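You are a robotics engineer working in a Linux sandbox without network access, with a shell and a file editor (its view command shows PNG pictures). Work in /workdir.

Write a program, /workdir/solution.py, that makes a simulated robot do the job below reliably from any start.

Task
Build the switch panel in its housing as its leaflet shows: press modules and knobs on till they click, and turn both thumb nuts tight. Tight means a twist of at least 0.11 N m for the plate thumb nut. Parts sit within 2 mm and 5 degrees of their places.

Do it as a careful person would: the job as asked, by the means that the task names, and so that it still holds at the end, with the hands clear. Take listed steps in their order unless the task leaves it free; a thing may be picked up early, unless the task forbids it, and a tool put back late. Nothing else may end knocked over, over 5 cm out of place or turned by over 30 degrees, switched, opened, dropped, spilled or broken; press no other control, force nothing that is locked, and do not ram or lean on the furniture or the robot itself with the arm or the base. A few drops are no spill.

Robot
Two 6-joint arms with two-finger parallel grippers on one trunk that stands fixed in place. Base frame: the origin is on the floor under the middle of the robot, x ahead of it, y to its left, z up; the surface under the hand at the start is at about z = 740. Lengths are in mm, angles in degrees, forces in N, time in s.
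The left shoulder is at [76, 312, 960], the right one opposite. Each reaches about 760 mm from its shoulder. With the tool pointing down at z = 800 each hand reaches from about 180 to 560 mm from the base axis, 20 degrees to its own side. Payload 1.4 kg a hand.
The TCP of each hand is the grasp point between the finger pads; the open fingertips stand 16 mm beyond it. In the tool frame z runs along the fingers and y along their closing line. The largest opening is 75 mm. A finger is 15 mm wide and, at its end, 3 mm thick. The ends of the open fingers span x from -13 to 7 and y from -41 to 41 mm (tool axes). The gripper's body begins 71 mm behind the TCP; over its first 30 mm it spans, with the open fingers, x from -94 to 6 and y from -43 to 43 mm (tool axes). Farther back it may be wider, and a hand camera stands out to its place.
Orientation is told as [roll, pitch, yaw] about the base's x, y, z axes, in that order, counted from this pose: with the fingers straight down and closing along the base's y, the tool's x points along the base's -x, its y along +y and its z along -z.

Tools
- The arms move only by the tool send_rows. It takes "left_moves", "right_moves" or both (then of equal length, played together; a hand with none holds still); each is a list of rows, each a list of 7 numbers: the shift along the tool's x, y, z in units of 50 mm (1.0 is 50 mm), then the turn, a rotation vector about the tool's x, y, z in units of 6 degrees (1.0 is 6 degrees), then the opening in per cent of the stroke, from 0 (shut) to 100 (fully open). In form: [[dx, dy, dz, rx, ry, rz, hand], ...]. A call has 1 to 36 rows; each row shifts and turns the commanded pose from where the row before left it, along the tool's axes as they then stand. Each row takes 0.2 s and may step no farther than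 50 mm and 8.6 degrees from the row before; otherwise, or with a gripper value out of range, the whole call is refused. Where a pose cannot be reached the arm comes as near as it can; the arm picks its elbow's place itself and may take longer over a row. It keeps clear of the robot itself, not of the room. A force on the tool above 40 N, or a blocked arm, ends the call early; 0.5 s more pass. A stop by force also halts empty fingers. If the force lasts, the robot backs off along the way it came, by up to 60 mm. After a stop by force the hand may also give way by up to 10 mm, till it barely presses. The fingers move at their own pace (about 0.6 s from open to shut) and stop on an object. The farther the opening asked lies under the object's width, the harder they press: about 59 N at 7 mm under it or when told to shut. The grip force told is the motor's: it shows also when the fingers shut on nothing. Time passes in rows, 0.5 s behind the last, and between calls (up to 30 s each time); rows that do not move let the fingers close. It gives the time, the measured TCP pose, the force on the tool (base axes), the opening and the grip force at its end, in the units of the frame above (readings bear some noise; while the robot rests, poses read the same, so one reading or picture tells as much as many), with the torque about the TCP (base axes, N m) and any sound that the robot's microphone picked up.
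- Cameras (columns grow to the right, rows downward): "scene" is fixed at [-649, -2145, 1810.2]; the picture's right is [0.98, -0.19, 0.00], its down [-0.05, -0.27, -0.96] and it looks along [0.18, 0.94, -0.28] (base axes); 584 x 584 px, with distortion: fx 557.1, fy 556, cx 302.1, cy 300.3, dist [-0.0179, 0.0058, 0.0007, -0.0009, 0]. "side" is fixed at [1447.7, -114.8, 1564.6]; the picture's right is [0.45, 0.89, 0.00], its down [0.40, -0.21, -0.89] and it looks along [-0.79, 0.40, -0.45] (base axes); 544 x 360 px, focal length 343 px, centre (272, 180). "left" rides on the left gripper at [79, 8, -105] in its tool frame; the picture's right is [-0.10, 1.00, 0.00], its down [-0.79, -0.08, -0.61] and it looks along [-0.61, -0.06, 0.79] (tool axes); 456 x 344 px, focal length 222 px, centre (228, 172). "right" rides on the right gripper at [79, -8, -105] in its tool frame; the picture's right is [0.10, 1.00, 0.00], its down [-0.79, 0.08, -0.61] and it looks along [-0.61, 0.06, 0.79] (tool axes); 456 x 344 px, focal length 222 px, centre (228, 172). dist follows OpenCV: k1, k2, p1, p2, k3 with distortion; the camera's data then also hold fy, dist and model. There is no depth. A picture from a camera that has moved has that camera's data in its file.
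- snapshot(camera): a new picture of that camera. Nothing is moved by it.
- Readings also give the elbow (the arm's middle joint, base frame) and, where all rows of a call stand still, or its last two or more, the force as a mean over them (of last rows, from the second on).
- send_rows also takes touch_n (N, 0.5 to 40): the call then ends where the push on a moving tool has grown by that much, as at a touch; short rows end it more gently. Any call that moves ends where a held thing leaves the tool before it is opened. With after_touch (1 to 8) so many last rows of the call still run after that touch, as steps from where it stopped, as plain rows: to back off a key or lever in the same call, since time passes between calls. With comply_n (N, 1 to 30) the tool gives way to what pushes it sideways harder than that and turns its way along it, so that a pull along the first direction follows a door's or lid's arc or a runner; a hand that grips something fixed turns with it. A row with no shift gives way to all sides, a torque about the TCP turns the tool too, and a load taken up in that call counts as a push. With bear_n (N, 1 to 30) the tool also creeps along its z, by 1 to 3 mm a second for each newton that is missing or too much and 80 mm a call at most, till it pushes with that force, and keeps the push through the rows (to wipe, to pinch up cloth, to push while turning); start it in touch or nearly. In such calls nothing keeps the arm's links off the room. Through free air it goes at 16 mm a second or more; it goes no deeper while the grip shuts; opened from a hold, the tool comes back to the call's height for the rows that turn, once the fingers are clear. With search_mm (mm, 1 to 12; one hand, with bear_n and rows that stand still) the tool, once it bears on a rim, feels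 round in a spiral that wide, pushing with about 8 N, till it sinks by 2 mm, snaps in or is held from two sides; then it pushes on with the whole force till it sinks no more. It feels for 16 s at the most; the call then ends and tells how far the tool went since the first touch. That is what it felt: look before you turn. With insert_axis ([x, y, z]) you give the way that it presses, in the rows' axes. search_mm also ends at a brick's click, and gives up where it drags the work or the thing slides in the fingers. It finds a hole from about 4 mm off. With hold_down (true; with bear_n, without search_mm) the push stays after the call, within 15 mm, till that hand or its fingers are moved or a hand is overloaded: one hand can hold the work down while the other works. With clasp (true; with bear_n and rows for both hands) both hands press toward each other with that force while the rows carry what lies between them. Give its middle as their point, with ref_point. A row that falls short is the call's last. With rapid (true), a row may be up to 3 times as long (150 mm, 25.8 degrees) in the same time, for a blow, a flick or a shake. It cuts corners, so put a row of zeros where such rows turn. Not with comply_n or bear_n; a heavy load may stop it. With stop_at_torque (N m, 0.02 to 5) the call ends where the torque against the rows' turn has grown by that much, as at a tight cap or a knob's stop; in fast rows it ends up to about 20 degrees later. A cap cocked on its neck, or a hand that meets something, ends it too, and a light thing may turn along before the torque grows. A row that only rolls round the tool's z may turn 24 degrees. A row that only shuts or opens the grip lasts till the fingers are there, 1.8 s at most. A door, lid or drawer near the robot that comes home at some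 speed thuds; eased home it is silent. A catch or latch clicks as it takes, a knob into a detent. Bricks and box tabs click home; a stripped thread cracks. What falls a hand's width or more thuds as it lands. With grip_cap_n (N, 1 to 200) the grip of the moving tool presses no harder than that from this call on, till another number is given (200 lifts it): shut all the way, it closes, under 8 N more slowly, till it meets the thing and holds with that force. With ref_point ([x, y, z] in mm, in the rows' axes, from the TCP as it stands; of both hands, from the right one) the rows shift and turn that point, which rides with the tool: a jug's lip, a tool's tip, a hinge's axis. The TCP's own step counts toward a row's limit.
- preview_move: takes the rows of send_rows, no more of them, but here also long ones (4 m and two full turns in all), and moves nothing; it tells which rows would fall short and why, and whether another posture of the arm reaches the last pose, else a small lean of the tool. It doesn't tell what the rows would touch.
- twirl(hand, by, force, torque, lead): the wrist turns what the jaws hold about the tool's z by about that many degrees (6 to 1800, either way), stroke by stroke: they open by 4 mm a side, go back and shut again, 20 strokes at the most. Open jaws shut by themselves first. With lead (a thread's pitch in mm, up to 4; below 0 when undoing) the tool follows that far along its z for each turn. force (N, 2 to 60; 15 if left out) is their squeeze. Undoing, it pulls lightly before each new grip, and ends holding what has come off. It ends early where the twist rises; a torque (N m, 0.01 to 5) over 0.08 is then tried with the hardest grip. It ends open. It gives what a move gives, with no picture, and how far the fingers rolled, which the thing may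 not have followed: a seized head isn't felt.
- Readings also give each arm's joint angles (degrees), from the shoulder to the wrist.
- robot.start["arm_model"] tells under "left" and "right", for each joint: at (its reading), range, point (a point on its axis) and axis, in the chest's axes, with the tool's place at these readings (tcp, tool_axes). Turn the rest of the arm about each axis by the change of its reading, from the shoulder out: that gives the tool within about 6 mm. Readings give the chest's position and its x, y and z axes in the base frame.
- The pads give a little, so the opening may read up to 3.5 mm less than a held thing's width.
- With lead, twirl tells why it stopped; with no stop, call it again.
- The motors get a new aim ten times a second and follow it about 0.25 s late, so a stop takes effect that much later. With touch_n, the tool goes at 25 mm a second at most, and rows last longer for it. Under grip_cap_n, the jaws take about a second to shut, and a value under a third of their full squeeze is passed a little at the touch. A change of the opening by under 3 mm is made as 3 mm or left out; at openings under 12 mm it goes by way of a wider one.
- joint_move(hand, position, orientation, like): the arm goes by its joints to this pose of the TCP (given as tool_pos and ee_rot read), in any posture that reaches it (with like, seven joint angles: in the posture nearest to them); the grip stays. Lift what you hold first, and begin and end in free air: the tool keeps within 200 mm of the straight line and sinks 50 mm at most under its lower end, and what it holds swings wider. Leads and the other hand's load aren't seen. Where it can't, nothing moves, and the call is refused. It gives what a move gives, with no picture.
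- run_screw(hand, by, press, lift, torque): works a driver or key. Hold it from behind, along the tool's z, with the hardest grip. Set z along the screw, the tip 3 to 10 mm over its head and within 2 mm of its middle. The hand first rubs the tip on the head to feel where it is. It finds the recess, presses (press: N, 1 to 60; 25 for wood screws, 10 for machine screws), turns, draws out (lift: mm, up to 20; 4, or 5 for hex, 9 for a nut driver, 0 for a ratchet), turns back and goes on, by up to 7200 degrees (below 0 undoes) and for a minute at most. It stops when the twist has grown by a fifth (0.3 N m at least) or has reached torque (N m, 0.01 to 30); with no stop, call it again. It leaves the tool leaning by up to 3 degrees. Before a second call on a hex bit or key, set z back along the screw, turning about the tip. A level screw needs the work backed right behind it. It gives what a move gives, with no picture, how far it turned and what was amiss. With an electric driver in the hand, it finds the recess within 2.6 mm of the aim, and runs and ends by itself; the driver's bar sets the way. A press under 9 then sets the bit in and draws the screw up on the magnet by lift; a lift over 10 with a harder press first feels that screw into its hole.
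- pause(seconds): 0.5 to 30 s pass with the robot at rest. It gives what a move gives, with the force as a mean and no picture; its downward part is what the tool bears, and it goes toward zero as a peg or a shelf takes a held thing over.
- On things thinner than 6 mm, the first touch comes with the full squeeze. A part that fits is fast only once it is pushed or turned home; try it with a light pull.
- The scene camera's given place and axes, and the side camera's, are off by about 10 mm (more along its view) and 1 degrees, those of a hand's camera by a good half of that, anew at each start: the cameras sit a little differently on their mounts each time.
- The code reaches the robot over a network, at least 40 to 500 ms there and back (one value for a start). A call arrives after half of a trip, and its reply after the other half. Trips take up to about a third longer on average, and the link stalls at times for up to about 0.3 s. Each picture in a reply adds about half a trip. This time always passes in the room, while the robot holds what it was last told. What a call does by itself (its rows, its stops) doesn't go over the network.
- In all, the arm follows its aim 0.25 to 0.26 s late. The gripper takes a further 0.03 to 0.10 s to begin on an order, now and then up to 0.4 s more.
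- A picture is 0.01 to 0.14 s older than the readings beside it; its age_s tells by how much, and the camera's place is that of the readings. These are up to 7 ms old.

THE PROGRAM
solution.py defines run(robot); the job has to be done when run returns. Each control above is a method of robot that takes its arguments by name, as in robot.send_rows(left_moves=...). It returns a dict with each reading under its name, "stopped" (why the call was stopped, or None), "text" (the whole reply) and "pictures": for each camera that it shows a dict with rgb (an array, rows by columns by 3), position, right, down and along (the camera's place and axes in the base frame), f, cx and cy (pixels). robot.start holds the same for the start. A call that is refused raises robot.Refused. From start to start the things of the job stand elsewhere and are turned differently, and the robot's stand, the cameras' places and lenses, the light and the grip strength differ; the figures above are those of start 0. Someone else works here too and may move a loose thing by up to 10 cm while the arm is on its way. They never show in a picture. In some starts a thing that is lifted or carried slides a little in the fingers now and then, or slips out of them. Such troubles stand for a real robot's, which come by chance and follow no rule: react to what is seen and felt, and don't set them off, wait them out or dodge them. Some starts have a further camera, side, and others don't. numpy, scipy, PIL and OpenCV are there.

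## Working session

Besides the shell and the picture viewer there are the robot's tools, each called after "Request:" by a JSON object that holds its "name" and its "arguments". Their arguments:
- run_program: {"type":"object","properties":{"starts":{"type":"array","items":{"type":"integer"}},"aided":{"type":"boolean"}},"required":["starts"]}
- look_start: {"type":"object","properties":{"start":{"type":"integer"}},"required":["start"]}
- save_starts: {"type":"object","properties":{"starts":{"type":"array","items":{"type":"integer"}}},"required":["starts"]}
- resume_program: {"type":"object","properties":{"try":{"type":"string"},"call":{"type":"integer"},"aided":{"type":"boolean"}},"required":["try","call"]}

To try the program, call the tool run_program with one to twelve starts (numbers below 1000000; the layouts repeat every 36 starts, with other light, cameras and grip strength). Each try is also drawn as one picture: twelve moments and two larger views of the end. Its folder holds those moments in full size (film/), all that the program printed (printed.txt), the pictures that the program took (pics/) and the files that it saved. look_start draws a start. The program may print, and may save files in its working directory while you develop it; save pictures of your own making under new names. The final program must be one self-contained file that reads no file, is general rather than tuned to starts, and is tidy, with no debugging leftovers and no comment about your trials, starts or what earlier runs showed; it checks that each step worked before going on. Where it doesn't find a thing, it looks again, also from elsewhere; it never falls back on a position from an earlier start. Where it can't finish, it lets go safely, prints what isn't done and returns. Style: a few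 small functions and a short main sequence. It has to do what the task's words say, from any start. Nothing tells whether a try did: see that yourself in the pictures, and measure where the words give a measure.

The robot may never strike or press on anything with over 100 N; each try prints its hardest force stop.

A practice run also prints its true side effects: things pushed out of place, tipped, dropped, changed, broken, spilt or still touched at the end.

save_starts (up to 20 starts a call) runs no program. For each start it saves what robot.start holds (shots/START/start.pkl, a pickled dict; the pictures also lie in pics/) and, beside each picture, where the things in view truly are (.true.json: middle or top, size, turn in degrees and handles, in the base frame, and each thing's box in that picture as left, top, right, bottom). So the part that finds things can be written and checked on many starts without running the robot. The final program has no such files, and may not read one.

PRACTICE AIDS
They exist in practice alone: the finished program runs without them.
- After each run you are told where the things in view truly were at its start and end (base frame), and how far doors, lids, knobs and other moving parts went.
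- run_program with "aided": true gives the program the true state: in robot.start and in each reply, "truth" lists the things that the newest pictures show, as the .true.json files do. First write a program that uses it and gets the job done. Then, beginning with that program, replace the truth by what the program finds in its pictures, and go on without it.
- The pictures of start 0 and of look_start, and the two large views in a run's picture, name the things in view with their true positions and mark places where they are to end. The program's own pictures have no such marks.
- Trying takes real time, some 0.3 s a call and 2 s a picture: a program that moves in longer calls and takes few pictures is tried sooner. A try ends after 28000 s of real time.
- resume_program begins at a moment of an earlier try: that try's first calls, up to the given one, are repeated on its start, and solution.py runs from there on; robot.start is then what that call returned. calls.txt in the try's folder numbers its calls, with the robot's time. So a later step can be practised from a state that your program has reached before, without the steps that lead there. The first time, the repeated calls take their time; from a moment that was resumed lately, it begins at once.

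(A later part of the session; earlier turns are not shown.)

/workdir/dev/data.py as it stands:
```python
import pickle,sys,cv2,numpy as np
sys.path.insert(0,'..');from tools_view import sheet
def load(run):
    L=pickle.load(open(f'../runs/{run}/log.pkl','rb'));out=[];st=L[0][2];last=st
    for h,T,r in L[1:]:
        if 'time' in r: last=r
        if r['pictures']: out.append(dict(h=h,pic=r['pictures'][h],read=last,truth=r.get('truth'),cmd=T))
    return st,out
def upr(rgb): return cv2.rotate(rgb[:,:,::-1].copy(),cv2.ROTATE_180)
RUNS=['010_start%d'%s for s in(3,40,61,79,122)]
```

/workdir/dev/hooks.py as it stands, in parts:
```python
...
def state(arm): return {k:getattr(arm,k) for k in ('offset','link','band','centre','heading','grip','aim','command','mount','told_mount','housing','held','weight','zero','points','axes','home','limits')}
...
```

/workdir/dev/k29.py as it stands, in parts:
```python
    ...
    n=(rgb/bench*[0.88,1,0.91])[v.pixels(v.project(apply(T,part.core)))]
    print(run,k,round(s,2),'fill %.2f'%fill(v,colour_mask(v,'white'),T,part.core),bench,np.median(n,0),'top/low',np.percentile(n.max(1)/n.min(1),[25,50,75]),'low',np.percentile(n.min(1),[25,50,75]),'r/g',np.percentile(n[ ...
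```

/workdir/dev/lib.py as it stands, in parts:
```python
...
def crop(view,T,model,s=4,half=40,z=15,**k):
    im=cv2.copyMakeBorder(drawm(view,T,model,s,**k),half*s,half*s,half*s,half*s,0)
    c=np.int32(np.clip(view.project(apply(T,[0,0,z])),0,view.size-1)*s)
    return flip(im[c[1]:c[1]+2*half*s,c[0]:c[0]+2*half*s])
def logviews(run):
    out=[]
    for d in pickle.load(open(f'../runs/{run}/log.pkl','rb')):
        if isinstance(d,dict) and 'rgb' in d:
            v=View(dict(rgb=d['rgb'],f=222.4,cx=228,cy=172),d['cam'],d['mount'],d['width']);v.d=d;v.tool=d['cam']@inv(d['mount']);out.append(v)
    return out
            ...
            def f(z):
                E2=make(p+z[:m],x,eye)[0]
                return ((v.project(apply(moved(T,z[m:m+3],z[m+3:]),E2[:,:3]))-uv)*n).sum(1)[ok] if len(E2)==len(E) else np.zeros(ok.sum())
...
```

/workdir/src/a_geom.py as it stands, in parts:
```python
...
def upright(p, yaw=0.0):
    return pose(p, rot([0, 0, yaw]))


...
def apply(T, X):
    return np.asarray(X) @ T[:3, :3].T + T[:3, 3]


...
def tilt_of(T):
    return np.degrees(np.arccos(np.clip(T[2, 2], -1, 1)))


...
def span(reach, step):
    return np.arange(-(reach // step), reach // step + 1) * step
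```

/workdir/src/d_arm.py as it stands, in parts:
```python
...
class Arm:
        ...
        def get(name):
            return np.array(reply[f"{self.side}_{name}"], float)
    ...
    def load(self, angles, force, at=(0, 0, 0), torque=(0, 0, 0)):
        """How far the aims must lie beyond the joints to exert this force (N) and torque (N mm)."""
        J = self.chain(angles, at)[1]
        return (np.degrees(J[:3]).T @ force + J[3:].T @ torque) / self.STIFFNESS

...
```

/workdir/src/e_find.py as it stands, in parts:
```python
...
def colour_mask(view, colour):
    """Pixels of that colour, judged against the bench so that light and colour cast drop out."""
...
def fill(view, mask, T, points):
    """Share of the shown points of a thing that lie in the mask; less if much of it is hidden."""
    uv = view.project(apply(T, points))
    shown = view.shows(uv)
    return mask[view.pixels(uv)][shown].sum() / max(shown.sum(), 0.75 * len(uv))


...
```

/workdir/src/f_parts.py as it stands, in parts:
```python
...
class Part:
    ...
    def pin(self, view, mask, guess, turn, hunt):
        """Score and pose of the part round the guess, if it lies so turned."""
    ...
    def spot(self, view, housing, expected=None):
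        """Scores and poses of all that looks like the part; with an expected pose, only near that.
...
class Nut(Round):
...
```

```bash
cd /workdir/dev; cat last.py; cat lib.py; python last.py 041_start2048 109,124,131,163,166,168,169,170,171
```

```text
from lib import *
V=logviews(sys.argv[1]);ks=[int(k) for k in sys.argv[2].split(',')];b=[int(k) for k in sys.argv[3].split(',')] if len(sys.argv)>3 else (0,0,456,344);s=float(sys.argv[4]) if len(sys.argv)>4 else 1
sheet([flip(np.uint8(V[k].rgb[:,:,::-1])) for k in ks],'../v/a.png',int(1830//((b[2]-b[0])*s)),s,b,[k%len(V) for k in ks])
import glob,pickle,sys,time
for f in sorted(glob.glob('/workdir/src/[a-y]_*.py')): exec(compile(open(f).read(),f,'exec'))
from data import *
np.set_printoptions(precision=2,suppress=True,linewidth=190)
def drawm(view,T,model,s=2,col=(0,255,255),out=None,mask=False):
    if out is None:
        im=np.uint8(view.rgb[:,:,::-1]).copy()
        if mask: im[view.hidden>0]=im[view.hidden>0]//2+np.uint8([60,0,60])
        out=cv2.resize(im,None,fx=s,fy=s,interpolation=cv2.INTER_CUBIC)
    if T is not None:
      for p in view.project(apply(T,view.edges_of(T,model)[:,:3])):
        if np.abs(p).max()<2000: cv2.circle(out,tuple(np.int32(((p+0.5)*s-0.5)*16)),14,col,-1,16,4)
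    return out
def flip(im): return cv2.rotate(im,cv2.ROTATE_180)
def crop(view,T,model,s=4,half=40,z=15,**k):
    im=cv2.copyMakeBorder(drawm(view,T,model,s,**k),half*s,half*s,half*s,half*s,0)
    c=np.int32(np.clip(view.project(apply(T,[0,0,z])),0,view.size-1)*s)
    return flip(im[c[1]:c[1]+2*half*s,c[0]:c[0]+2*half*s])
def logviews(run):
    out=[]
    for d in pickle.load(open(f'../runs/{run}/log.pkl','rb')):
        if isinstance(d,dict) and 'rgb' in d:
            v=View(dict(rgb=d['rgb'],f=222.4,cx=228,cy=172),d['cam'],d['mount'],d['width']);v.d=d;v.tool=d['cam']@inv(d['mount']);out.append(v)
    return out
def bundle(items,make,p0,psd,spread,its=5,reach=2):
    """items: [view,T,extra]; make(p,extra)->model(eye); returns p"""
    p=np.array(p0,float);m=len(p);T0=[i[1] for i in items]
    for it in range(its):
        N=m+6*len(items);A=np.zeros((N,N));b=np.zeros(N);res=[]
        for i,(v,T,x) in enumerate(items):
            eye=apply(inv(T),v.cam[:3,3]);E,vis=make(p,x,eye);n,off,sh=v.match(T,E,reach);ok=~np.isnan(off)&vis;uv=v.project(apply(T,E[:,:3]))
            def f(z):
                E2=make(p+z[:m],x,eye)[0]
                return ((v.project(apply(moved(T,z[m:m+3],z[m+3:]),E2[:,:3]))-uv)*n).sum(1)[ok] if len(E2)==len(E) else np.zeros(ok.sum())
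            J=np.array([f(e*1e-4)/1e-4 for e in np.eye(m+6)]).T;r=off[ok];w=1/(1+(r/.4)**2)/.4**2;k=np.r_[0:m,m+6*i:m+6+6*i]
            A[np.ix_(k,k)]+=J.T@(J*w[:,None]);b[k]+=J.T@(w*r);res.append(np.median(np.abs(r)))
            pw=1/np.array(spread)**2;A[k[m:],k[m:]]+=pw;g=gap(T0[i],T);b[k[m:]]+=pw*g
        pw=1/np.array(psd)**2;A[:m,:m]+=np.diag(pw);b[:m]+=pw*(p0-p)
        x=np.linalg.solve(A,b);p+=x[:m]
        for i,z in enumerate(items): z[1]=moved(z[1],x[m+6*i:m+3+6*i],x[m+3+6*i:m+6+6*i])
    print('res',np.median(res),np.max(res),'\np',p,'\nsd',np.sqrt(np.diag(inv(A))[:m]));return p
def hits(v,T,model,s=4,box=None):
    out=cv2.resize(np.uint8(v.rgb[:,:,::-1]),None,fx=s,fy=s,interpolation=cv2.INTER_CUBIC)
    E=v.edges_of(T,model);n,off,sh=v.match(T,E,1.5);uv=v.project(apply(T,E[:,:3]))
    for p,o,k in zip(uv,off,sh):
        if k: cv2.circle(out,tuple(np.int32(((p+0.5)*s-0.5)*16)),26,(255,0,255) if np.isnan(o) else (0,255,255) if abs(o)<.5 else (0,0,255),-1,16,4)
    out=flip(out)
    return out if box is None else out[box[1]*s:box[3]*s,box[0]*s:box[2]*s]
def logarm(run,side):
    a=Arm.__new__(Arm);a.__dict__.update(pickle.load(open(f'../runs/{run}/state.pkl','rb'))[side]);a.side=side;return a
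def sends(run): return pickle.load(open(f'../runs/{run}/sends.pkl','rb'))
```

View /workdir/v/a.png

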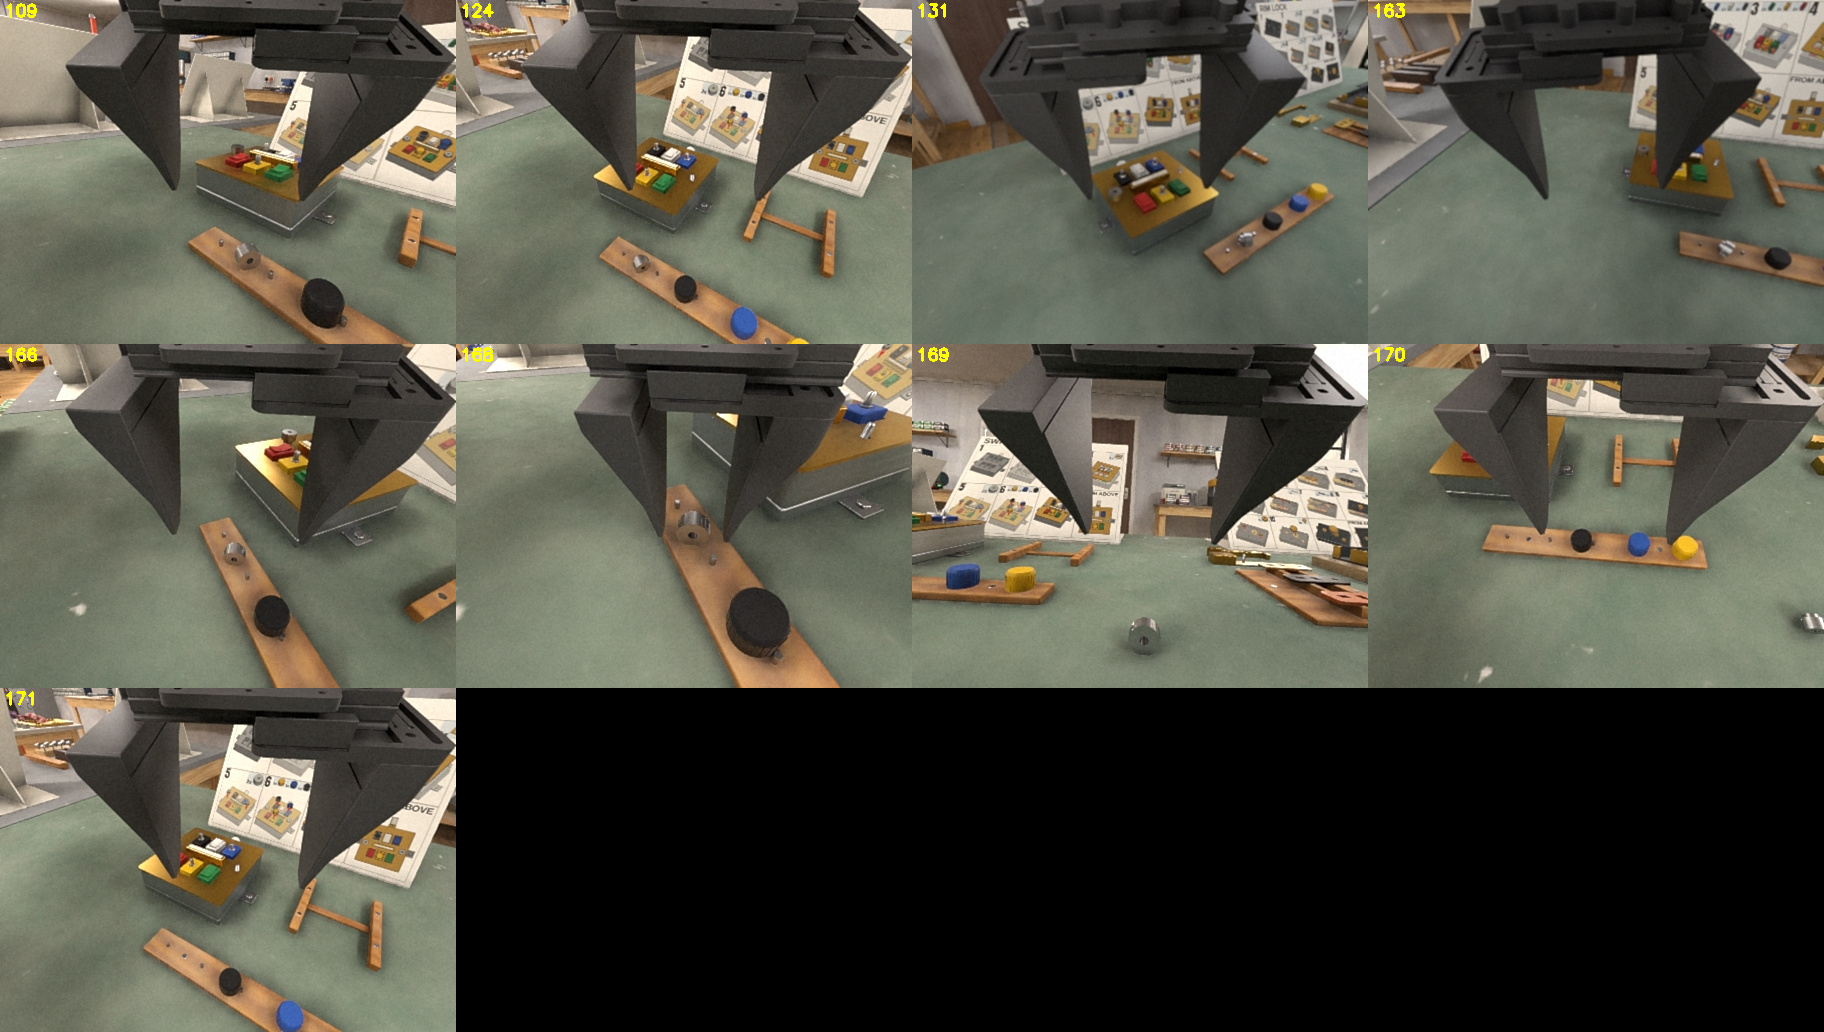

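```bash
cd /workdir/src; cat b_edges.py c_view.py e_find.py
```

```text
# ---------------------------------------------------------------- edge models
# An edge model has one row a sample: point, tangent, and which side is brighter (0: either).

def line(a, b, side=0, n=5, margin=0.15):
    a, b = np.array(a, float), np.array(b, float)
    t = np.linspace(margin, 1 - margin, n)[:, None]
    return np.c_[a + (b - a) * t, np.tile((b - a) / norm(b - a), (n, 1)), np.full(n, side)]


def rectangle(x, y, length, width, z, side=0, n=5):
    c = [(x + i * length / 2, y + j * width / 2, z) for i, j in ((1, 1), (-1, 1), (-1, -1), (1, -1))]
    return np.vstack([line(c[i - 1], c[i], side, n) for i in range(4)])


def circle(x, y, radius, z, side=0, n=16):
    a = np.arange(n) * 2 * np.pi / n
    return np.c_[x + radius * np.cos(a), y + radius * np.sin(a), np.full(n, z),
                 -np.sin(a), np.cos(a), 0 * a, np.full(n, side)]


def in_sight(eye, X, boxes):
    """Which points no box (x, y, length, width, bottom, top) hides from the eye."""
    seen, ray = np.ones(len(X), bool), eye - X + 1e-9
    for x, y, length, width, z0, z1 in boxes:
        a = (np.array([x - length / 2, y - width / 2, z0]) + 0.05 - X) / ray
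        b = (np.array([x + length / 2, y + width / 2, z1]) - 0.05 - X) / ray
        seen &= np.maximum(np.minimum(a, b).max(1), 0) >= np.maximum(a, b).min(1)
    return seen


def corners(box):
    x, y, length, width, z0, z1 = box
    return grid([x - length / 2, x + length / 2], [y - width / 2, y + width / 2], [z0, z1])


def box_edges(box):
    x, y, length, width, z0, z1 = box
    posts = [line((x + i * length / 2, y + j * width / 2, z0), (x + i * length / 2, y + j * width / 2, z1), 0, 4, 0.25)
             for i in (-1, 1) for j in (-1, 1)]
    return np.vstack([rectangle(x, y, length, width, z, 0, 6) for z in (z0, z1)] + posts)


def drum_edges(eye, radius, z0, z1, fillet=0.0, n=32):
    """What shows of a drum on the z axis: its rims (a rounded top only in outline) and its two flanks."""
    top, foot = circle(0, 0, radius - fillet, z1 - fillet, 0, n), circle(0, 0, radius, z0, 0, n)
    out = foot[:, :3] * [1, 1, 0] / radius
    facing, over = out @ eye - radius, eye[2] - z1
    up = np.arctan2(np.abs(facing), abs(over))[:, None]
    top[:, :3] += fillet * (out * np.cos(up) + np.sin(up) * [0, 0, 1])
    near, far = facing > 0.12 * norm(eye[:2]), facing < -0.12 * norm(eye[:2])
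    edges = [top[far | near & (fillet < 1) if over > 0 else near], foot[near | far & (eye[2] < z0)]]
    for s in (-1, 1):
        a = np.arctan2(eye[1], eye[0]) + s * np.arccos(min(radius / norm(eye[:2]), 1))
        x, y = radius * np.cos(a), radius * np.sin(a)
        edges.append(line((x, y, z0), (x, y, z1 - fillet), 0, int(0.65 * (z1 - fillet - z0)) + 1, 0.12))
    return np.vstack(edges)


def past_drum(eye, edges, radius, z0, z1):
    """The samples that such a drum does not hide from the eye."""
    ray = eye - edges[:, :3]
    X = edges[:, None, :3] + np.arange(1, 25)[:, None] * (ray / norm(ray, axis=1)[:, None])[:, None]
    return edges[~((norm(X[..., :2], axis=2) < radius) & (X[..., 2] > z0) & (X[..., 2] < z1)).any(1)]


FINGER = np.array([(5.42, 2.62, 15.39), (5.33, 7.53, -11.91), (5.44, 23.76, -51.05), (4.76, -0.04, 15.12),
                   (-5.68, -0.05, 15.02), (-18.71, 0.05, 1.11), (-47.85, 2.05, -31.16)])


def finger_corners(width, side):
    return (FINGER + [0, width / 2, 0]) * [1, side, 1]


def hand_points(width):
    """Points all over the fingers, the gripper's body and the camera, in the tool's frame."""
    X = [grid(np.linspace(-96, 8, 8), span(45, 15), [-70, -100]), grid([70, 90], span(30, 15), [-96]),
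         grid([60, 90], span(15, 15), [-120]), [(110, 0, -150)]]
    for s in (1, -1):
        c = finger_corners(width + 4, s)
        X += [line(c[i], c[j], 0, 7, 0)[:, :3] for i, j in ((0, 1), (1, 2), (4, 5), (5, 6), (2, 6))]
    return np.vstack(X)


def finger_edges(width):
    out = []
    for s in (1, -1):
        c = finger_corners(width, s)
        out += [line(c[i], c[j], -s, n) for i, j, n in ((0, 1, 6), (1, 2, 10), (4, 3, 4), (5, 4, 6), (6, 5, 6))]
        out.append(line(c[3], c[0], -s, 3, 0.4))
    return np.vstack(out)


# ---------------------------------------------------------------- pictures

class View:
    """One picture of a hand camera, with the true pose of that camera."""

    def __init__(self, picture, cam, mount=None, width=None):
        self.rgb = np.float32(picture["rgb"])
        self.f, self.centre = picture["f"], np.array([picture["cx"], picture["cy"]])
        self.size = np.array(self.rgb.shape[1::-1])
        self.cam = cam
        self.hidden = np.zeros(self.rgb.shape[:2], np.uint8)
        if mount is not None:
            self.hide_gripper(cam @ inv(mount), width)
        self.log, self.light = np.log(self.rgb + 25) * 60, (self.rgb / 255) ** 2.2

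    def hide(self, X):
        hull = cv2.convexHull(np.int32(np.clip(self.project(X), -3000, 3000) + 0.5))
        cv2.fillConvexPoly(self.hidden, hull, 1)
        cv2.polylines(self.hidden, [hull], True, 1, 4)

    def hide_boxes(self, T, boxes):
        for box in boxes:
            self.hide(apply(T, corners(box)))

    def hide_gripper(self, tool, width):
        for s in (1, -1):
            c = finger_corners(width, s)
            self.hide(apply(tool, c[[0, 1, 3, 4, 5]]))
            self.hide(apply(tool, np.vstack([c[[1, 2, 5, 6]], c[[2, 2, 6]] + [(0, 9 * s, -18), (-40, 9 * s, -18), (-20, 0, -30)]])))
        self.hide(apply(tool, grid([5, -95], [-46, 46], [-62, -90])))

    def project(self, X):
        Y = (X - self.cam[:3, 3]) @ self.cam[:3, :3]
        return Y[..., :2] / np.maximum(Y[..., 2:], 1) * self.f + self.centre

    def on_level(self, uv, z):
        """Where the rays through these pixels meet the level z."""
        uv = np.asarray(uv, float)
        ray = np.concatenate([(uv - self.centre) / self.f, np.ones_like(uv[..., :1])], -1) @ self.cam[:3, :3].T
        return self.cam[:3, 3] + ray * (z - self.cam[2, 3]) / np.minimum(ray[..., 2:], -1e-3)

    def pixels(self, uv):
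        i = np.int32(np.clip(uv + 0.5, 0, self.size - 1))
        return i[..., 1], i[..., 0]

    def shows(self, uv):
        return (uv > 2).all(-1) & (uv < self.size - 3).all(-1) & (self.hidden[self.pixels(uv)] == 0)

    def outline(self, T, edges):
        """Pixels, tangents and normals of an edge model at the pose T."""
        uv = self.project(apply(T, edges[:, :3]))
        t = self.project(apply(T, edges[:, :3] + 0.1 * edges[:, 3:6])) - uv
        t /= norm(t, axis=1)[:, None] + 1e-12
        return uv, t, np.c_[-t[:, 1], t[:, 0]]

    def edges_of(self, T, model):
        return model(apply(inv(T), self.cam[:3, 3]))

    def sweep(self, T, model, shifts, yaws=(0,), blur=1.3, keep=1):
        """The shifts and yaws of T that lay the model on the strongest edges, best first."""
        smooth = cv2.GaussianBlur(self.log, (0, 0), blur)
        gx, gy = (cv2.Sobel(smooth, cv2.CV_32F, *d, scale=blur / 8) for d in ((1, 0), (0, 1)))
        found = []
        for yaw in yaws:
            A = moved(T, turn=(0, 0, yaw))
            edges = self.edges_of(A, model)[::2]
            n = self.outline(A, edges)[2]
            scores = []
            for part in np.array_split(shifts, len(shifts) // 4000 + 1):
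                uv = self.project(apply(A, edges[:, :3]) + part[:, None])
                i = self.pixels(uv)
                g = gx[i] * n[:, :1] + gy[i] * n[:, 1:]
                g = np.where(edges[:, 6], g.mean(-1) * edges[:, 6], norm(g, axis=-1) / 1.7)
                scores.append((np.tanh(g / 7) * self.shows(uv)).mean(1))
            scores = np.concatenate(scores)
            for _ in range(keep):
                k = scores.argmax()
                found.append((scores[k], moved(A, shifts[k])))
                scores[norm(shifts - shifts[k], axis=1) < 8] = -1
        return [A for _, A in sorted(found, key=lambda f: -f[0])[:keep]]

    def match(self, T, edges, reach):
        """For each sample, the picture's edge within reach across it, and whether there is one."""
        uv, t, n = self.outline(T, edges)
        s = span(reach + 1, 0.5)
        profile = 0
        for along in (-1, 0, 1):
            at = np.float32((uv + along * t)[:, None] + s[:, None] * n[:, None])
            profile = profile + cv2.remap(self.light, at, None, cv2.INTER_CUBIC, borderMode=cv2.BORDER_REPLICATE) / 3
        g, s = (profile[:, 2:] - profile[:, :-2]) / (profile.mean(1, keepdims=True) + 0.02), s[1:-1]
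        g = np.where(edges[:, 6:], g.mean(2) * edges[:, 6:], norm(g, axis=2) / 1.7)
        a, b, c = g[:, :-2], g[:, 1:-1], g[:, 2:]
        peak = (b >= a) & (b >= c) & (b > 0.05)
        k = np.arange(len(g)), np.argmax(peak * b * np.exp(-0.5 * (s[1:-1] / reach) ** 2), 1)
        offset = s[1:-1][k[1]] + 0.25 * (a[k] - c[k]) / np.minimum(a[k] - 2 * b[k] + c[k], -1e-6)
        shown = self.shows(uv)
        return n, np.where(peak[k] & shown, offset, np.nan), shown

    def fit(self, T, model, spread, reaches=(4, 3, 2, 2, 1.5), prior=None):
        """Refines T on the picture's edges, held to the prior by spread (mm, degrees).

        Returns the pose, the share of shown samples that lie on an edge, and their number.
        """
        prior, weight = T if prior is None else prior, 1 / np.square(spread)
        for reach in reaches:
            edges = self.edges_of(T, model)
            n, offset, shown = self.match(T, edges, reach)
            ok = ~np.isnan(offset)
            X, offset = edges[ok, :3], offset[ok]
            uv = self.project(apply(T, X))
            J = np.array([((self.project(apply(moved(T, d[:3], d[3:]), X)) - uv) * n[ok]).sum(1)
                          for d in np.eye(6) * 0.01]).T / 0.01
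            step = np.zeros(6)
            for _ in range(8):
                w = 1 / (1 + ((offset - J @ step) / (reach / 4)) ** 2) / 0.6 ** 2
                step = np.linalg.solve(J.T @ (J * w[:, None]) + np.diag(weight),
                                       J.T @ (w * offset) + weight * gap(prior, T))
            T = moved(T, step[:3], step[3:])
        hits = int((np.abs(offset - J @ step) < 0.7).sum())
        return T, hits / max(shown.sum(), 1), hits


# ---------------------------------------------------------------- finding things

def colour_mask(view, colour):
    """Pixels of that colour, judged against the bench so that light and colour cast drop out."""
    rgb = cv2.GaussianBlur(view.rgb, (0, 0), 0.7) + 4
    r, g, b = np.moveaxis(rgb, 2, 0)
    plain = (view.hidden == 0) & (g > r) & (g > 0.93 * b) & (g < 1.4 * r) & (g > 45)
    bench = np.median(rgb[plain], 0) if plain.sum() > 500 else np.array([100, 115, 105])
    r, g, b = np.moveaxis(rgb / bench * [0.88, 1, 0.91], 2, 0)
    top, low = np.maximum(np.maximum(r, g), b), np.minimum(np.minimum(r, g), b)
    mask = {"red": (r > 1.9 * g) & (r > 1.9 * b),
            "yellow": (g > 1.9 * b) & (r > g) & (r < 1.5 * g),
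            "green": (g > 1.5 * r) & (g > 1.25 * b),
            "blue": (b > 1.6 * r) & (b > 1.3 * g),
            "brass": (g > 1.3 * b) & (r > 1.05 * g),
            "steel": (top < 1.3 * low) & (r + b > 1.88 * g) & (top > 0.4),
            "white": (top < low * np.where(low > 1.05, 1.2, 1.1)) & (low > 0.65) & (r > 0.92 * g),
            "black": (top < 1.4 * low) & (top < np.where(r + b > 1.95 * g, 0.7, 0.45))}[colour]
    return mask & (view.hidden == 0)


def in_work_area(places):
    return (norm(places[:, :2], axis=1) < 950) & (np.abs(places[:, 1] - 40) < 450)


def blobs(view, mask, z, smallest, largest):
    """Places on the level z of the patches of the mask whose size (mm2) is in the range."""
    mask = cv2.morphologyEx(np.uint8(mask), cv2.MORPH_OPEN, np.ones((3, 3)))
    _, _, stats, centres = cv2.connectedComponentsWithStats(mask)
    places = view.on_level(centres[1:], z)
    areas = stats[1:, 4] * ((places - view.cam[:3, 3]) @ view.cam[:3, 2] / view.f) ** 2
    return places[(areas > smallest) & (areas < largest) & in_work_area(places)]


def dark_spots(view, z, radius):
    """Places on the level z that look like a dark hole of this radius, darker than all round it."""
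    grey = cv2.GaussianBlur(view.log.mean(2), (0, 0), 0.8)
    rows, columns = np.nonzero((grey == cv2.erode(grey, np.ones((5, 5)))) & (view.hidden == 0))
    places = view.on_level(np.c_[columns, rows], z)
    ring = grey[view.pixels(view.project(places[:, None] + circle(0, 0, 2.3 * radius, 0, n=12)[:, :3]))]
    depth = np.percentile(ring, 15, axis=1) - grey[rows, columns]
    return places[(depth > 15) & in_work_area(places) & (norm(places - view.cam[:3, 3], axis=1) < 350)]


def fill(view, mask, T, points):
    """Share of the shown points of a thing that lie in the mask; less if much of it is hidden."""
    uv = view.project(apply(T, points))
    shown = view.shows(uv)
    return mask[view.pixels(uv)][shown].sum() / max(shown.sum(), 0.75 * len(uv))


def pin_down(view, guess, model, reach, yaws, spread, judge=lambda T: 1):
    """Searches round the guess, coarse then fine. Returns the best score (0 to 1) and pose."""
    pixel = norm(guess[:3, 3] - view.cam[:3, 3]) / view.f
    step, best = max(2 * pixel, 1.5), (0, guess)
    shifts = grid(*[span(r, step) for r in reach])
    for T in view.sweep(guess, model, shifts, yaws, 1.6, 4):
        T = view.sweep(T, model, grid(*[span(min(r, 1.5 * step), step / 2) for r in reach]), blur=1)[0]
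        T, share, hits = view.fit(T, model, spread, (3, 2, 2, 1.5), pose(guess[:3, 3], T[:3, :3]))
        best = max(best, (share * judge(T) * (hits > 20), T), key=lambda b: b[0])
    return best
```

```bash
cd /workdir/dev; cat ../src/g_setup.py; cat > n1.py <<'E'
from lib import *
run='041_start2048'
V=logviews(run)
st=pickle.load(open(f'../runs/{run}/state.pkl','rb'))
H={s:st[s]['housing'] for s in('left','right')}
print({s:H[s][:3,3] for s in H})
nut=Nut((0,-60));nut.dropped=True
ims=[]
for k in [89,90,91,92,94,109,124,131,163,166,167,168,169,170]:
    v=V[k];h=H[v.d['side']] if 'side' in v.d else H['right']
    t=time.time();f=sorted(nut.spot(v,h),key=lambda o:-o[0])
    print(k,v.d.get('side'),len(f),'%.1fs'%(time.time()-t))
    for s,T in f[:4]: print('    %.2f'%s,T[:3,3],'tilt %.0f'%tilt_of(T),'axis',T[:3,2])
E
python n1.py
```

```text
# ---------------------------------------------------------------- calibration

def find_mount(arm):
    """Finds where the camera really sits, from the open fingers in its picture."""
    def model(eye):
        return finger_edges(arm.width)
    told, best = inv(arm.told_mount), 0
    for lean in (25, -10, 40):
        view = View(arm.robot.snapshot(camera=arm.side)["pictures"][arm.side], np.eye(4))
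        T = view.sweep(told, model, grid(span(16, 1), span(16, 1), span(24, 1.5)), blur=2)[0]
        T, share, _ = view.fit(T, model, (10, 10, 10, 0.4, 0.4, 0.4), (3, 2, 2, 1.5), told)
        note("mount", share)
        if share > best:
            arm.mount, best = inv(T), share
        if best > 0.7:
            return
        arm.move(hand_at(arm.pose[:3, 3], 0, lean))


def fit_offsets(arm, sightings, housing):
    """Joint offsets, and the housing's pose, that agree with all sightings of the housing."""
    def errors(x):
        H = upright([x[6], x[7], HOUSING_TOP], x[8])
        gaps = [gap(arm.chain(q + x[:6])[0] @ seen, H) * [1, 1, 1, 3, 3, 3] for q, seen in sightings]
        return np.r_[np.concatenate(gaps), x[:6] / [0.3, 1, 1, 3, 1, 3]]
    x = least_squares(errors, np.r_[arm.offset, housing[:2, 3], yaw_of(housing)], loss="soft_l1").x
    arm.offset = x[:6]
    return upright([x[6], x[7], HOUSING_TOP], x[8])


def calibrate(arm, panel):
    """Finds the housing and, from several sides of it, how far the readings are off."""
    s, sightings, housing = (1 if arm.side == "left" else -1), [], None
    find_mount(arm)

    def sight(guess, reach, yaws):
        view = arm.look()
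        score, T = pin_down(view, guess, panel, reach, yaws, (60, 60, 30, 6, 6, 6))
        if score > 0.8:
            sightings.append((arm.link.copy(), inv(arm.pose) @ T))
            return fit_offsets(arm, sightings, T)
        return housing

    for x, y, yaw in ((440, 110, -25), (400, 20, -10), (470, 200, -20), (460, 0, -40)):
        if housing is None:
            arm.move(hand_at((x, s * y, 920), s * yaw, 18), rest=4)
            housing = sight(pose(arm.pose[:3, 3] * [1, 1, 0] + [*rot([0, 0, s * yaw])[:2, 0] * 150, HOUSING_TOP]),
                            (110, 110, 15), span(8, 4))
    if housing is None:
        raise Failed("the housing was not found")
    for x, y, z, yaw, lean in ((-70, 50, 100, -55, 25), (-70, 10, 90, -15, 28), (-60, 40, 80, 5, 38), (-30, 20, 70, -20, 42)):
        goal = hand_at(apply(housing, (x, s * y, z)), s * yaw, lean)
        while not arm.reaches(goal):
            goal = moved(goal, (-10, s * 5, 0))
        arm.move(goal, rest=4)
        housing = sight(housing, (10, 10, 6), (0,))
    arm.housing = housing
    note("calibrated", arm.side, len(sightings), arm.offset, housing[:3, 3], yaw_of(housing))


{'left': array([557.42,  30.47, 783.95]), 'right': array([568.25,  33.05, 783.4 ])}
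89 right 54 5.9s
    0.90 [431.49 -57.38 747.34] tilt 0 axis [-0. -0.  1.]
    0.88 [433.14 -56.57 744.36] tilt 0 axis [-0. -0.  1.]
    0.87 [431.43 -57.43 747.46] tilt 0 axis [-0. -0.  1.]
    0.70 [431.82 -43.92 751.11] tilt 90 axis [0.34 0.94 0.  ]
90 right 54 5.3s
    0.90 [434.34 -53.32 745.11] tilt 0 axis [ 0. -0.  1.]
    0.88 [432.94 -54.71 748.86] tilt 0 axis [ 0. -0.  1.]
    0.79 [ 890.42 -250.11  750.23] tilt 90 axis [ 0.11  0.99 -0.  ]
    0.75 [ 877.86 -229.51  757.04] tilt 90 axis [-0.13 -0.99  0.  ]
91 right 30 3.7s
    0.93 [433.83 -55.12 743.49] tilt 0 axis [0. 0. 1.]
    0.93 [433.84 -55.14 743.47] tilt 0 axis [0. 0. 1.]
    0.90 [431.59 -54.44 747.11] tilt 0 axis [0. 0. 1.]
    0.90 [431.6  -54.45 747.1 ] tilt 0 axis [0. 0. 1.]
92 right 27 2.2s
    0.72 [ 904.3  -226.79  757.93] tilt 90 axis [-0.17 -0.99 -0.  ]
    0.52 [673.37 115.51 752.26] tilt 180 axis [-0. -0. -1.]
    0.50 [670.63 106.28 758.99] tilt 180 axis [ 0. -0. -1.]
    0.44 [ 907.19 -238.98  747.86] tilt 0 axis [-0. -0.  1.]
94 right 9 0.9s
    0.94 [426.99 -56.41 748.66] tilt 0 axis [-0.  0.  1.]
    0.93 [430.19 -55.09 743.44] tilt 0 axis [-0.  0.  1.]
    0.62 [419.53 -43.18 756.23] tilt 90 axis [ 0.87 -0.49  0.  ]
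    0.54 [417.94 -40.51 757.79] tilt 90 axis [ 0.72 -0.69 -0.  ]
109 right 15 3.0s
    0.36 [441.27 -28.79 739.01] tilt 0 axis [-0.  0.  1.]
    0.32 [433.8  -33.   747.01] tilt 0 axis [-0. -0.  1.]
    0.31 [506.83  83.18 735.34] tilt 0 axis [ 0. -0.  1.]
    0.25 [481.44  72.55 745.51] tilt 0 axis [-0.  0.  1.]
124 right 33 2.8s
    0.78 [ 884.57 -249.63  751.25] tilt 90 axis [ 0.17  0.99 -0.  ]
    0.75 [ 874.15 -228.8   757.34] tilt 90 axis [-0.13 -0.99  0.  ]
    0.42 [ 897.5  -244.75  737.79] tilt 0 axis [ 0. -0.  1.]
    0.42 [ 891.89 -243.53  760.  ] tilt 180 axis [-0. -0. -1.]
131 left 60 4.7s
    0.83 [559.86  89.07 783.01] tilt 3 axis [-0.04  0.03  1.  ]
    0.83 [ 858.44 -343.02  748.04] tilt 90 axis [ 0.67  0.74 -0.  ]
    0.75 [ 842.6  -327.81  755.78] tilt 90 axis [ 0.66  0.75 -0.  ]
    0.75 [577.74  82.89 792.52] tilt 92 axis [-0.95  0.32 -0.04]
163 left 39 3.0s
    0.85 [563.34  87.9  781.38] tilt 2 axis [-0.03  0.03  1.  ]
    0.83 [421.78 -31.35 756.27] tilt 90 axis [-0.5  -0.87  0.  ]
    0.81 [602.07  88.59 752.44] tilt 0 axis [-0.  0.  1.]
    0.77 [ 882.95 -322.    747.79] tilt 90 axis [ 0.49  0.87 -0.  ]
166 right 30 4.1s
    0.81 [569.8   96.69 786.21] tilt 1 axis [-0.01 -0.02  1.  ]
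    0.43 [430.98 -32.55 746.41] tilt 0 axis [0. 0. 1.]
    0.42 [429.64 -34.79 749.73] tilt 0 axis [0. 0. 1.]
    0.41 [536.31 173.17 753.86] tilt 90 axis [ 0.03 -1.   -0.  ]
167 right 42 9.0s
    0.67 [561.51 -48.89 755.81] tilt 90 axis [-0.99 -0.16 -0.  ]
    0.65 [566.75 -49.54 754.69] tilt 90 axis [-1.    0.06  0.  ]
    0.63 [572.21 -42.42 747.76] tilt 90 axis [-0.97 -0.26  0.  ]
    0.61 [566.23 -38.45 746.39] tilt 90 axis [-0.59 -0.81 -0.  ]
168 right 27 9.6s
    0.59 [572.26 -44.54 747.7 ] tilt 90 axis [-1.   -0.01  0.  ]
    0.55 [440.25 -15.7  731.52] tilt 0 axis [ 0. -0.  1.]
    0.51 [568.55 -48.14 751.8 ] tilt 90 axis [-1.    0.07  0.  ]
    0.47 [554.58 -49.23 762.46] tilt 180 axis [ 0. -0. -1.]
169 right 3 1.5s
    0.48 [ 399.06 -329.01  723.43] tilt 0 axis [ 0. -0.  1.]
    0.10 [ 360.4  -326.79  758.62] tilt 180 axis [-0.  0. -1.]
    0.00 [ 373.65 -328.88  749.5 ] tilt 90 axis [1. 0. 0.]
170 right 15 2.4s
    0.55 [554.69 -50.2  757.99] tilt 180 axis [-0.  0. -1.]
    0.51 [ 361.07 -317.46  747.13] tilt 0 axis [-0.  0.  1.]
    0.50 [ 363.72 -324.94  738.4 ] tilt 0 axis [-0.  0.  1.]
    0.41 [552.65 -54.06 753.87] tilt 90 axis [-1.    0.07  0.  ]
```

```bash
cd /workdir; python - <<'E'
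import json,glob,numpy as np
mx={}
for f in glob.glob('shots/*/pics/*scene.true.json')+glob.glob('shots/*/pics/*side.true.json'):
    d=json.load(open(f))
    L=d if isinstance(d,list) else d.get('things',d)
    for t in L:
        p=t.get('middle') or t.get('top')
        if p is None: continue
        n=t['name']
        r=min(np.hypot(p[0]-76,p[1]-s*312) for s in(1,-1))
        mx.setdefault(n,[]).append((r,*p))
for n,v in mx.items():
    v=np.array(v);print(n,len(v),'r',v[:,0].min().round(),v[:,0].max().round(),'x',v[:,1].min(),v[:,1].max(),'y',v[:,2].min(),v[:,2].max())
E
```

```text
(no output)
```

```bash
cd /workdir/dev; cat > n2.py <<'E'
from lib import *
run='041_start2048'
V=logviews(run)
st=pickle.load(open(f'../runs/{run}/state.pkl','rb'))
H={s:st[s]['housing'] for s in('left','right')}
nut=Nut((0,-60));nut.dropped=True
ims=[]
for k in [89,90,91,94,109,124,131,163,166,167,168,169,170]:
    v=V[k];h=H[v.d['side']]
    m=colour_mask(v,'steel')
    if k<169: g=upright(apply(h,(-135,-63.4,0))*[1,1,0]+[0,0,748],0)
    else: g=upright((360,-327,740),0)
    hunt=(14,14,6),span(180,12),(30,30,4,.5,.5,15)
    s,T=nut.pin(v,m,g,(0,90,0),hunt)
    print(k,'%.2f'%s,'fill %.2f'%fill(v,m,T,nut.core),T[:3,3],T[:3,2])
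    a=crop(v,T,nut,5,22,7);b=crop(v,T if 0 else T,lambda e:nut(e)[:0],5,22,7)
    rgb=v.rgb.copy();v.rgb=np.where(m[...,None],rgb*.5+[120,0,120],rgb);c=crop(v,T,lambda e:nut(e)[:0],5,22,7);v.rgb=rgb
    ims.append(np.vstack([b,a,c]))
cv2.imwrite('../v/a.png',np.vstack([np.hstack(ims[:7]),np.hstack(ims[7:]+[ims[0]*0])]))
E
python n2.py; ls ../shots | head -50; ls ../shots/* | head -5
```

```text
89 0.67 fill 1.00 [428.99 -45.76 756.08] [0.34 0.94 0.  ]
90 0.21 fill 0.25 [436.89 -23.93 754.01] [-0.28 -0.96  0.  ]
91 0.56 fill 1.00 [424.78 -30.4  756.  ] [ 0.93 -0.37 -0.  ]
94 0.52 fill 1.00 [419.71 -40.26 755.41] [ 0.75 -0.66  0.  ]
109 0.00 fill 0.42 [426.18 -30.18 757.5 ] [1. 0. 0.]
124 0.00 fill 0.25 [426.18 -30.18 757.5 ] [1. 0. 0.]
131 0.53 fill 1.00 [412.69 -29.82 753.63] [ 0.5  -0.87 -0.  ]
163 0.80 fill 1.00 [421.79 -31.38 756.26] [-0.5  -0.87  0.  ]
166 0.00 fill 0.33 [426.18 -30.18 757.5 ] [1. 0. 0.]
167 0.00 fill 0.33 [426.18 -30.18 757.5 ] [1. 0. 0.]
168 0.00 fill 0.42 [426.18 -30.18 757.5 ] [1. 0. 0.]
169 0.00 fill 0.50 [ 353.  -327.   749.5] [1. 0. 0.]
170 0.18 fill 0.33 [ 364.92 -329.    745.87] [ 0.04  1.   -0.  ]
0
1
10
11
12
13
14
15
16
17
18
19
2
20
21
22
23
24
25
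26
27
28
29
3
30
31
32
33
34
35
4
5
6
7
8
9
../shots/0:
pics
start.pkl

../shots/1:
```

View /workdir/v/a.png

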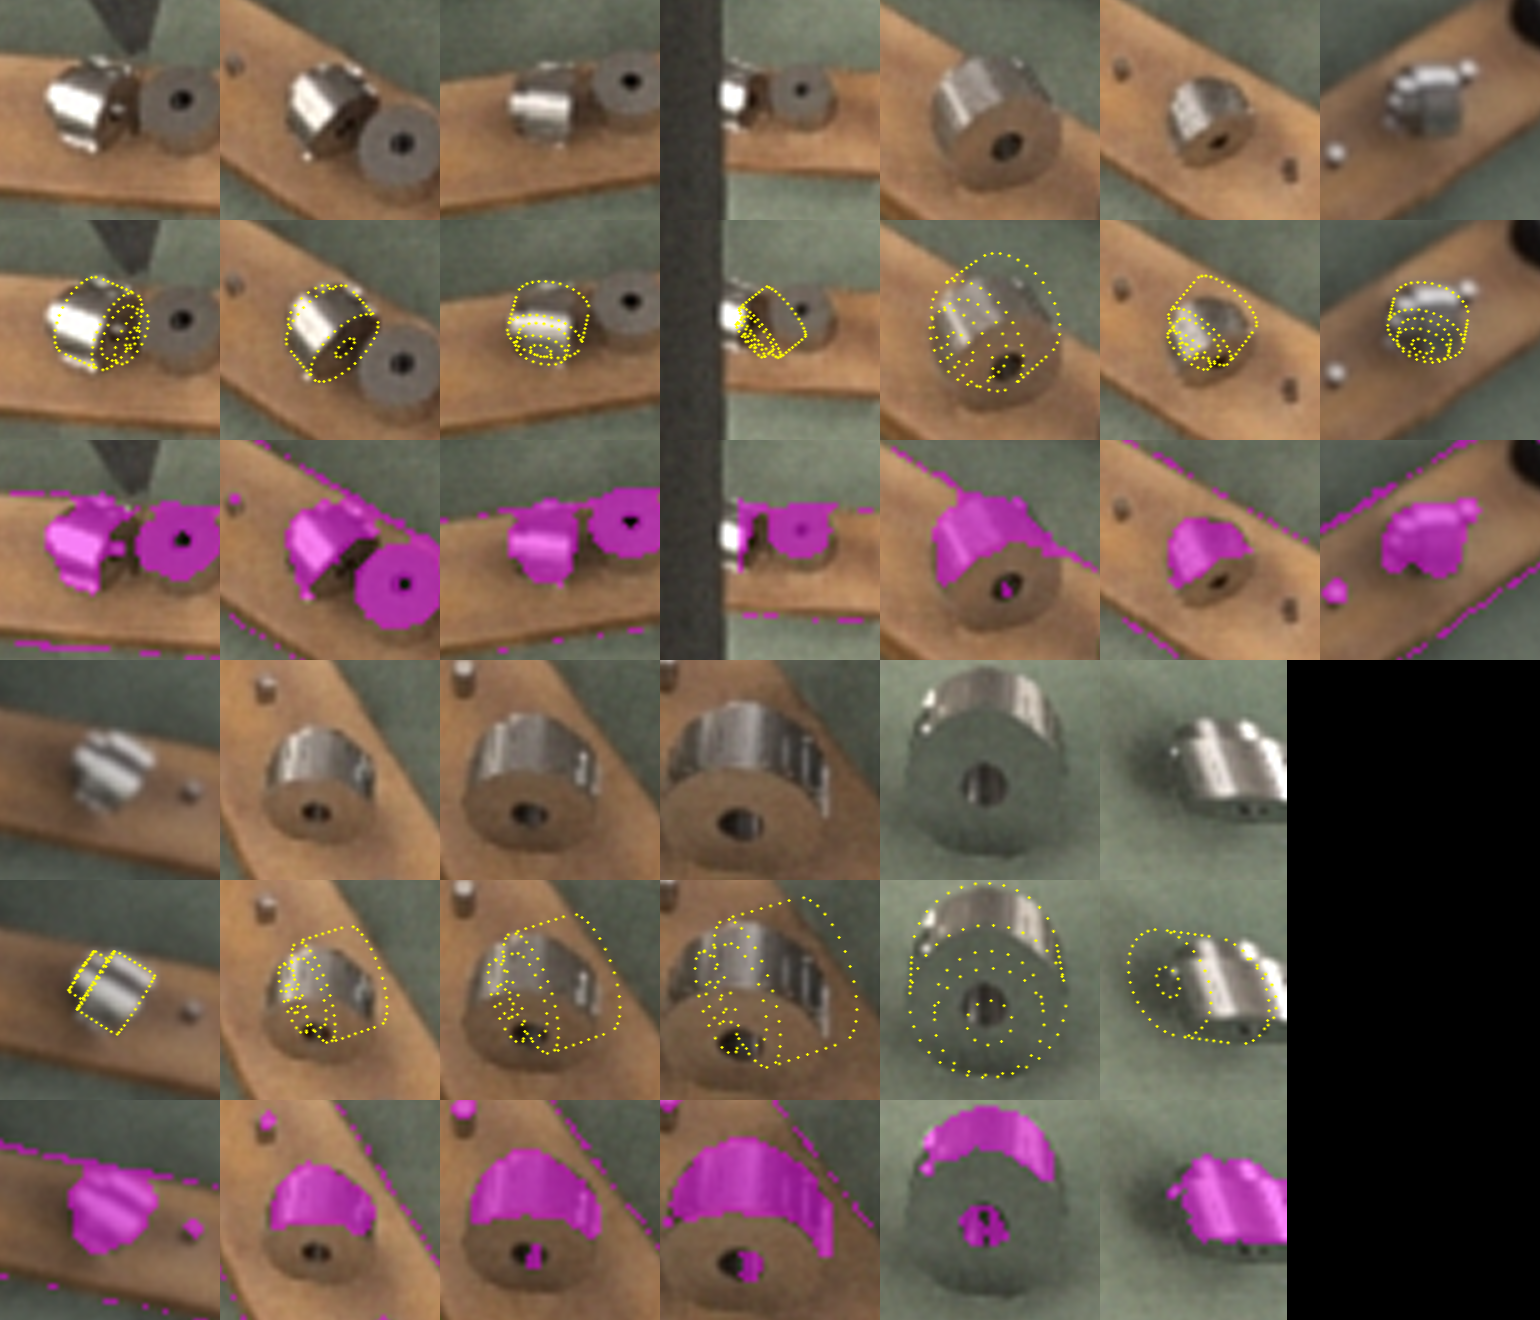

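```bash
cd /workdir/dev; ls ../shots/3/pics; python - <<'E'
import json,glob,numpy as np
mx={}
for f in glob.glob('../shots/*/pics/*.true.json'):
    d=json.load(open(f))
    L=d if isinstance(d,list) else d.get('things',d)
    if isinstance(L,dict): L=[dict(v,name=k) for k,v in L.items() if isinstance(v,dict)]
    for t in L:
        p=t.get('middle') or t.get('top')
        if p is None: continue
        r=min(np.hypot(p[0]-76,p[1]-s*312) for s in(1,-1))
        mx.setdefault(t['name'],[]).append((r,*p))
print(str(d)[:400])
for n,v in mx.items():
    v=np.array(v);print(n,len(v),'r',v[:,0].min().round(),v[:,0].max().round(),'x',v[:,1].min(),v[:,1].max(),'y',v[:,2].min(),v[:,2].max())
E
cat m4.py; cat m2.py; cat sub.py
```

```text
000_left.json
000_left.png
000_left.true.json
000_right.json
000_right.png
000_right.true.json
000_scene.json
000_scene.png
000_scene.true.json
000_side.json
000_side.png
000_side.true.json
{'time_s': 0.0, 'things': [{'name': 'brass cover plate', 'centre': [590.0, -185.0, 760.0], 'size': [150.0, 150.0, 16.0], 'yaw': -90.0, 'tilt': 0, 'foot_top_z': [752.0, 768.0], 'box': [41, 174, 127, 223]}, {'name': 'black dimmer module', 'centre': [654.0, 206.0, 764.0], 'size': [27.0, 48.0, 49.0], 'yaw': -80.0, 'tilt': 0, 'foot_top_z': [740.0, 789.0], 'box': [260, 204, 274, 227]}, {'name': 'white s
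def drop(arms,panel,part,f):
    g=pick(arms,panel,part);arm=g.arm
    goal=over_seat(arm,part,-25,0,part.rim+40);d=gap(goal,arm.pose)
    arm.move(moved(arm.pose,d[:3]*f,d[3:]*f))
    arm.held,arm.weight=None,0;arm.grip=min(100.,(part.size+6)/.75)
    arm.move(moved(arm.pose,rng.normal(size=3)*[15,15,0]+[0,0,10],rng.normal(size=3)*4));arm.jaws(75)
    part.score,part.dropped=0,True
    note('DROPPED',part.name,f,(inv(arm.housing)@arm.pose)[:3,3],truth(arm.robot,part.colour if part.colour!='steel' else 'plate'))
def run(robot):
    global rng
    rng=np.random.default_rng(int(abs(robot.start['left_tool_pos'][0])*10))
    arms, panel = [Arm(robot, "left"), Arm(robot, "right")], Panel()
    try:
        for arm in reversed(arms):
            calibrate(sole(arms, arm), panel)
            survey(arm, panel, panel.parts)
        for part in panel.modules:
            try:
                drop(arms,panel,part,rng.uniform(0,0.3))
                fit(arms, panel, part)
            except Failed as p:
                note('FAILED',p);break
            checkpoint(arms, panel)
    finally:
        save(*arms, panel)
    for arm in arms:
        park(arm)
def run(robot):
    *arms,panel=restore(robot)
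    try:
        for part in panel.parts:
            if not part.fitted:
                fit(arms, panel, part)
                checkpoint(arms, panel)
    except Failed as problem:
        print("Not done:", problem)
    finally:
        save(*arms, panel)
    for arm in arms:
        park(arm)
def sub(p,*pairs):
    p='/workdir/'+p;s=open(p).read()
    for a,b in pairs:
        assert a in s,(p,a)
        s=s.replace(a,b)
    open(p,'w').write(s)
```

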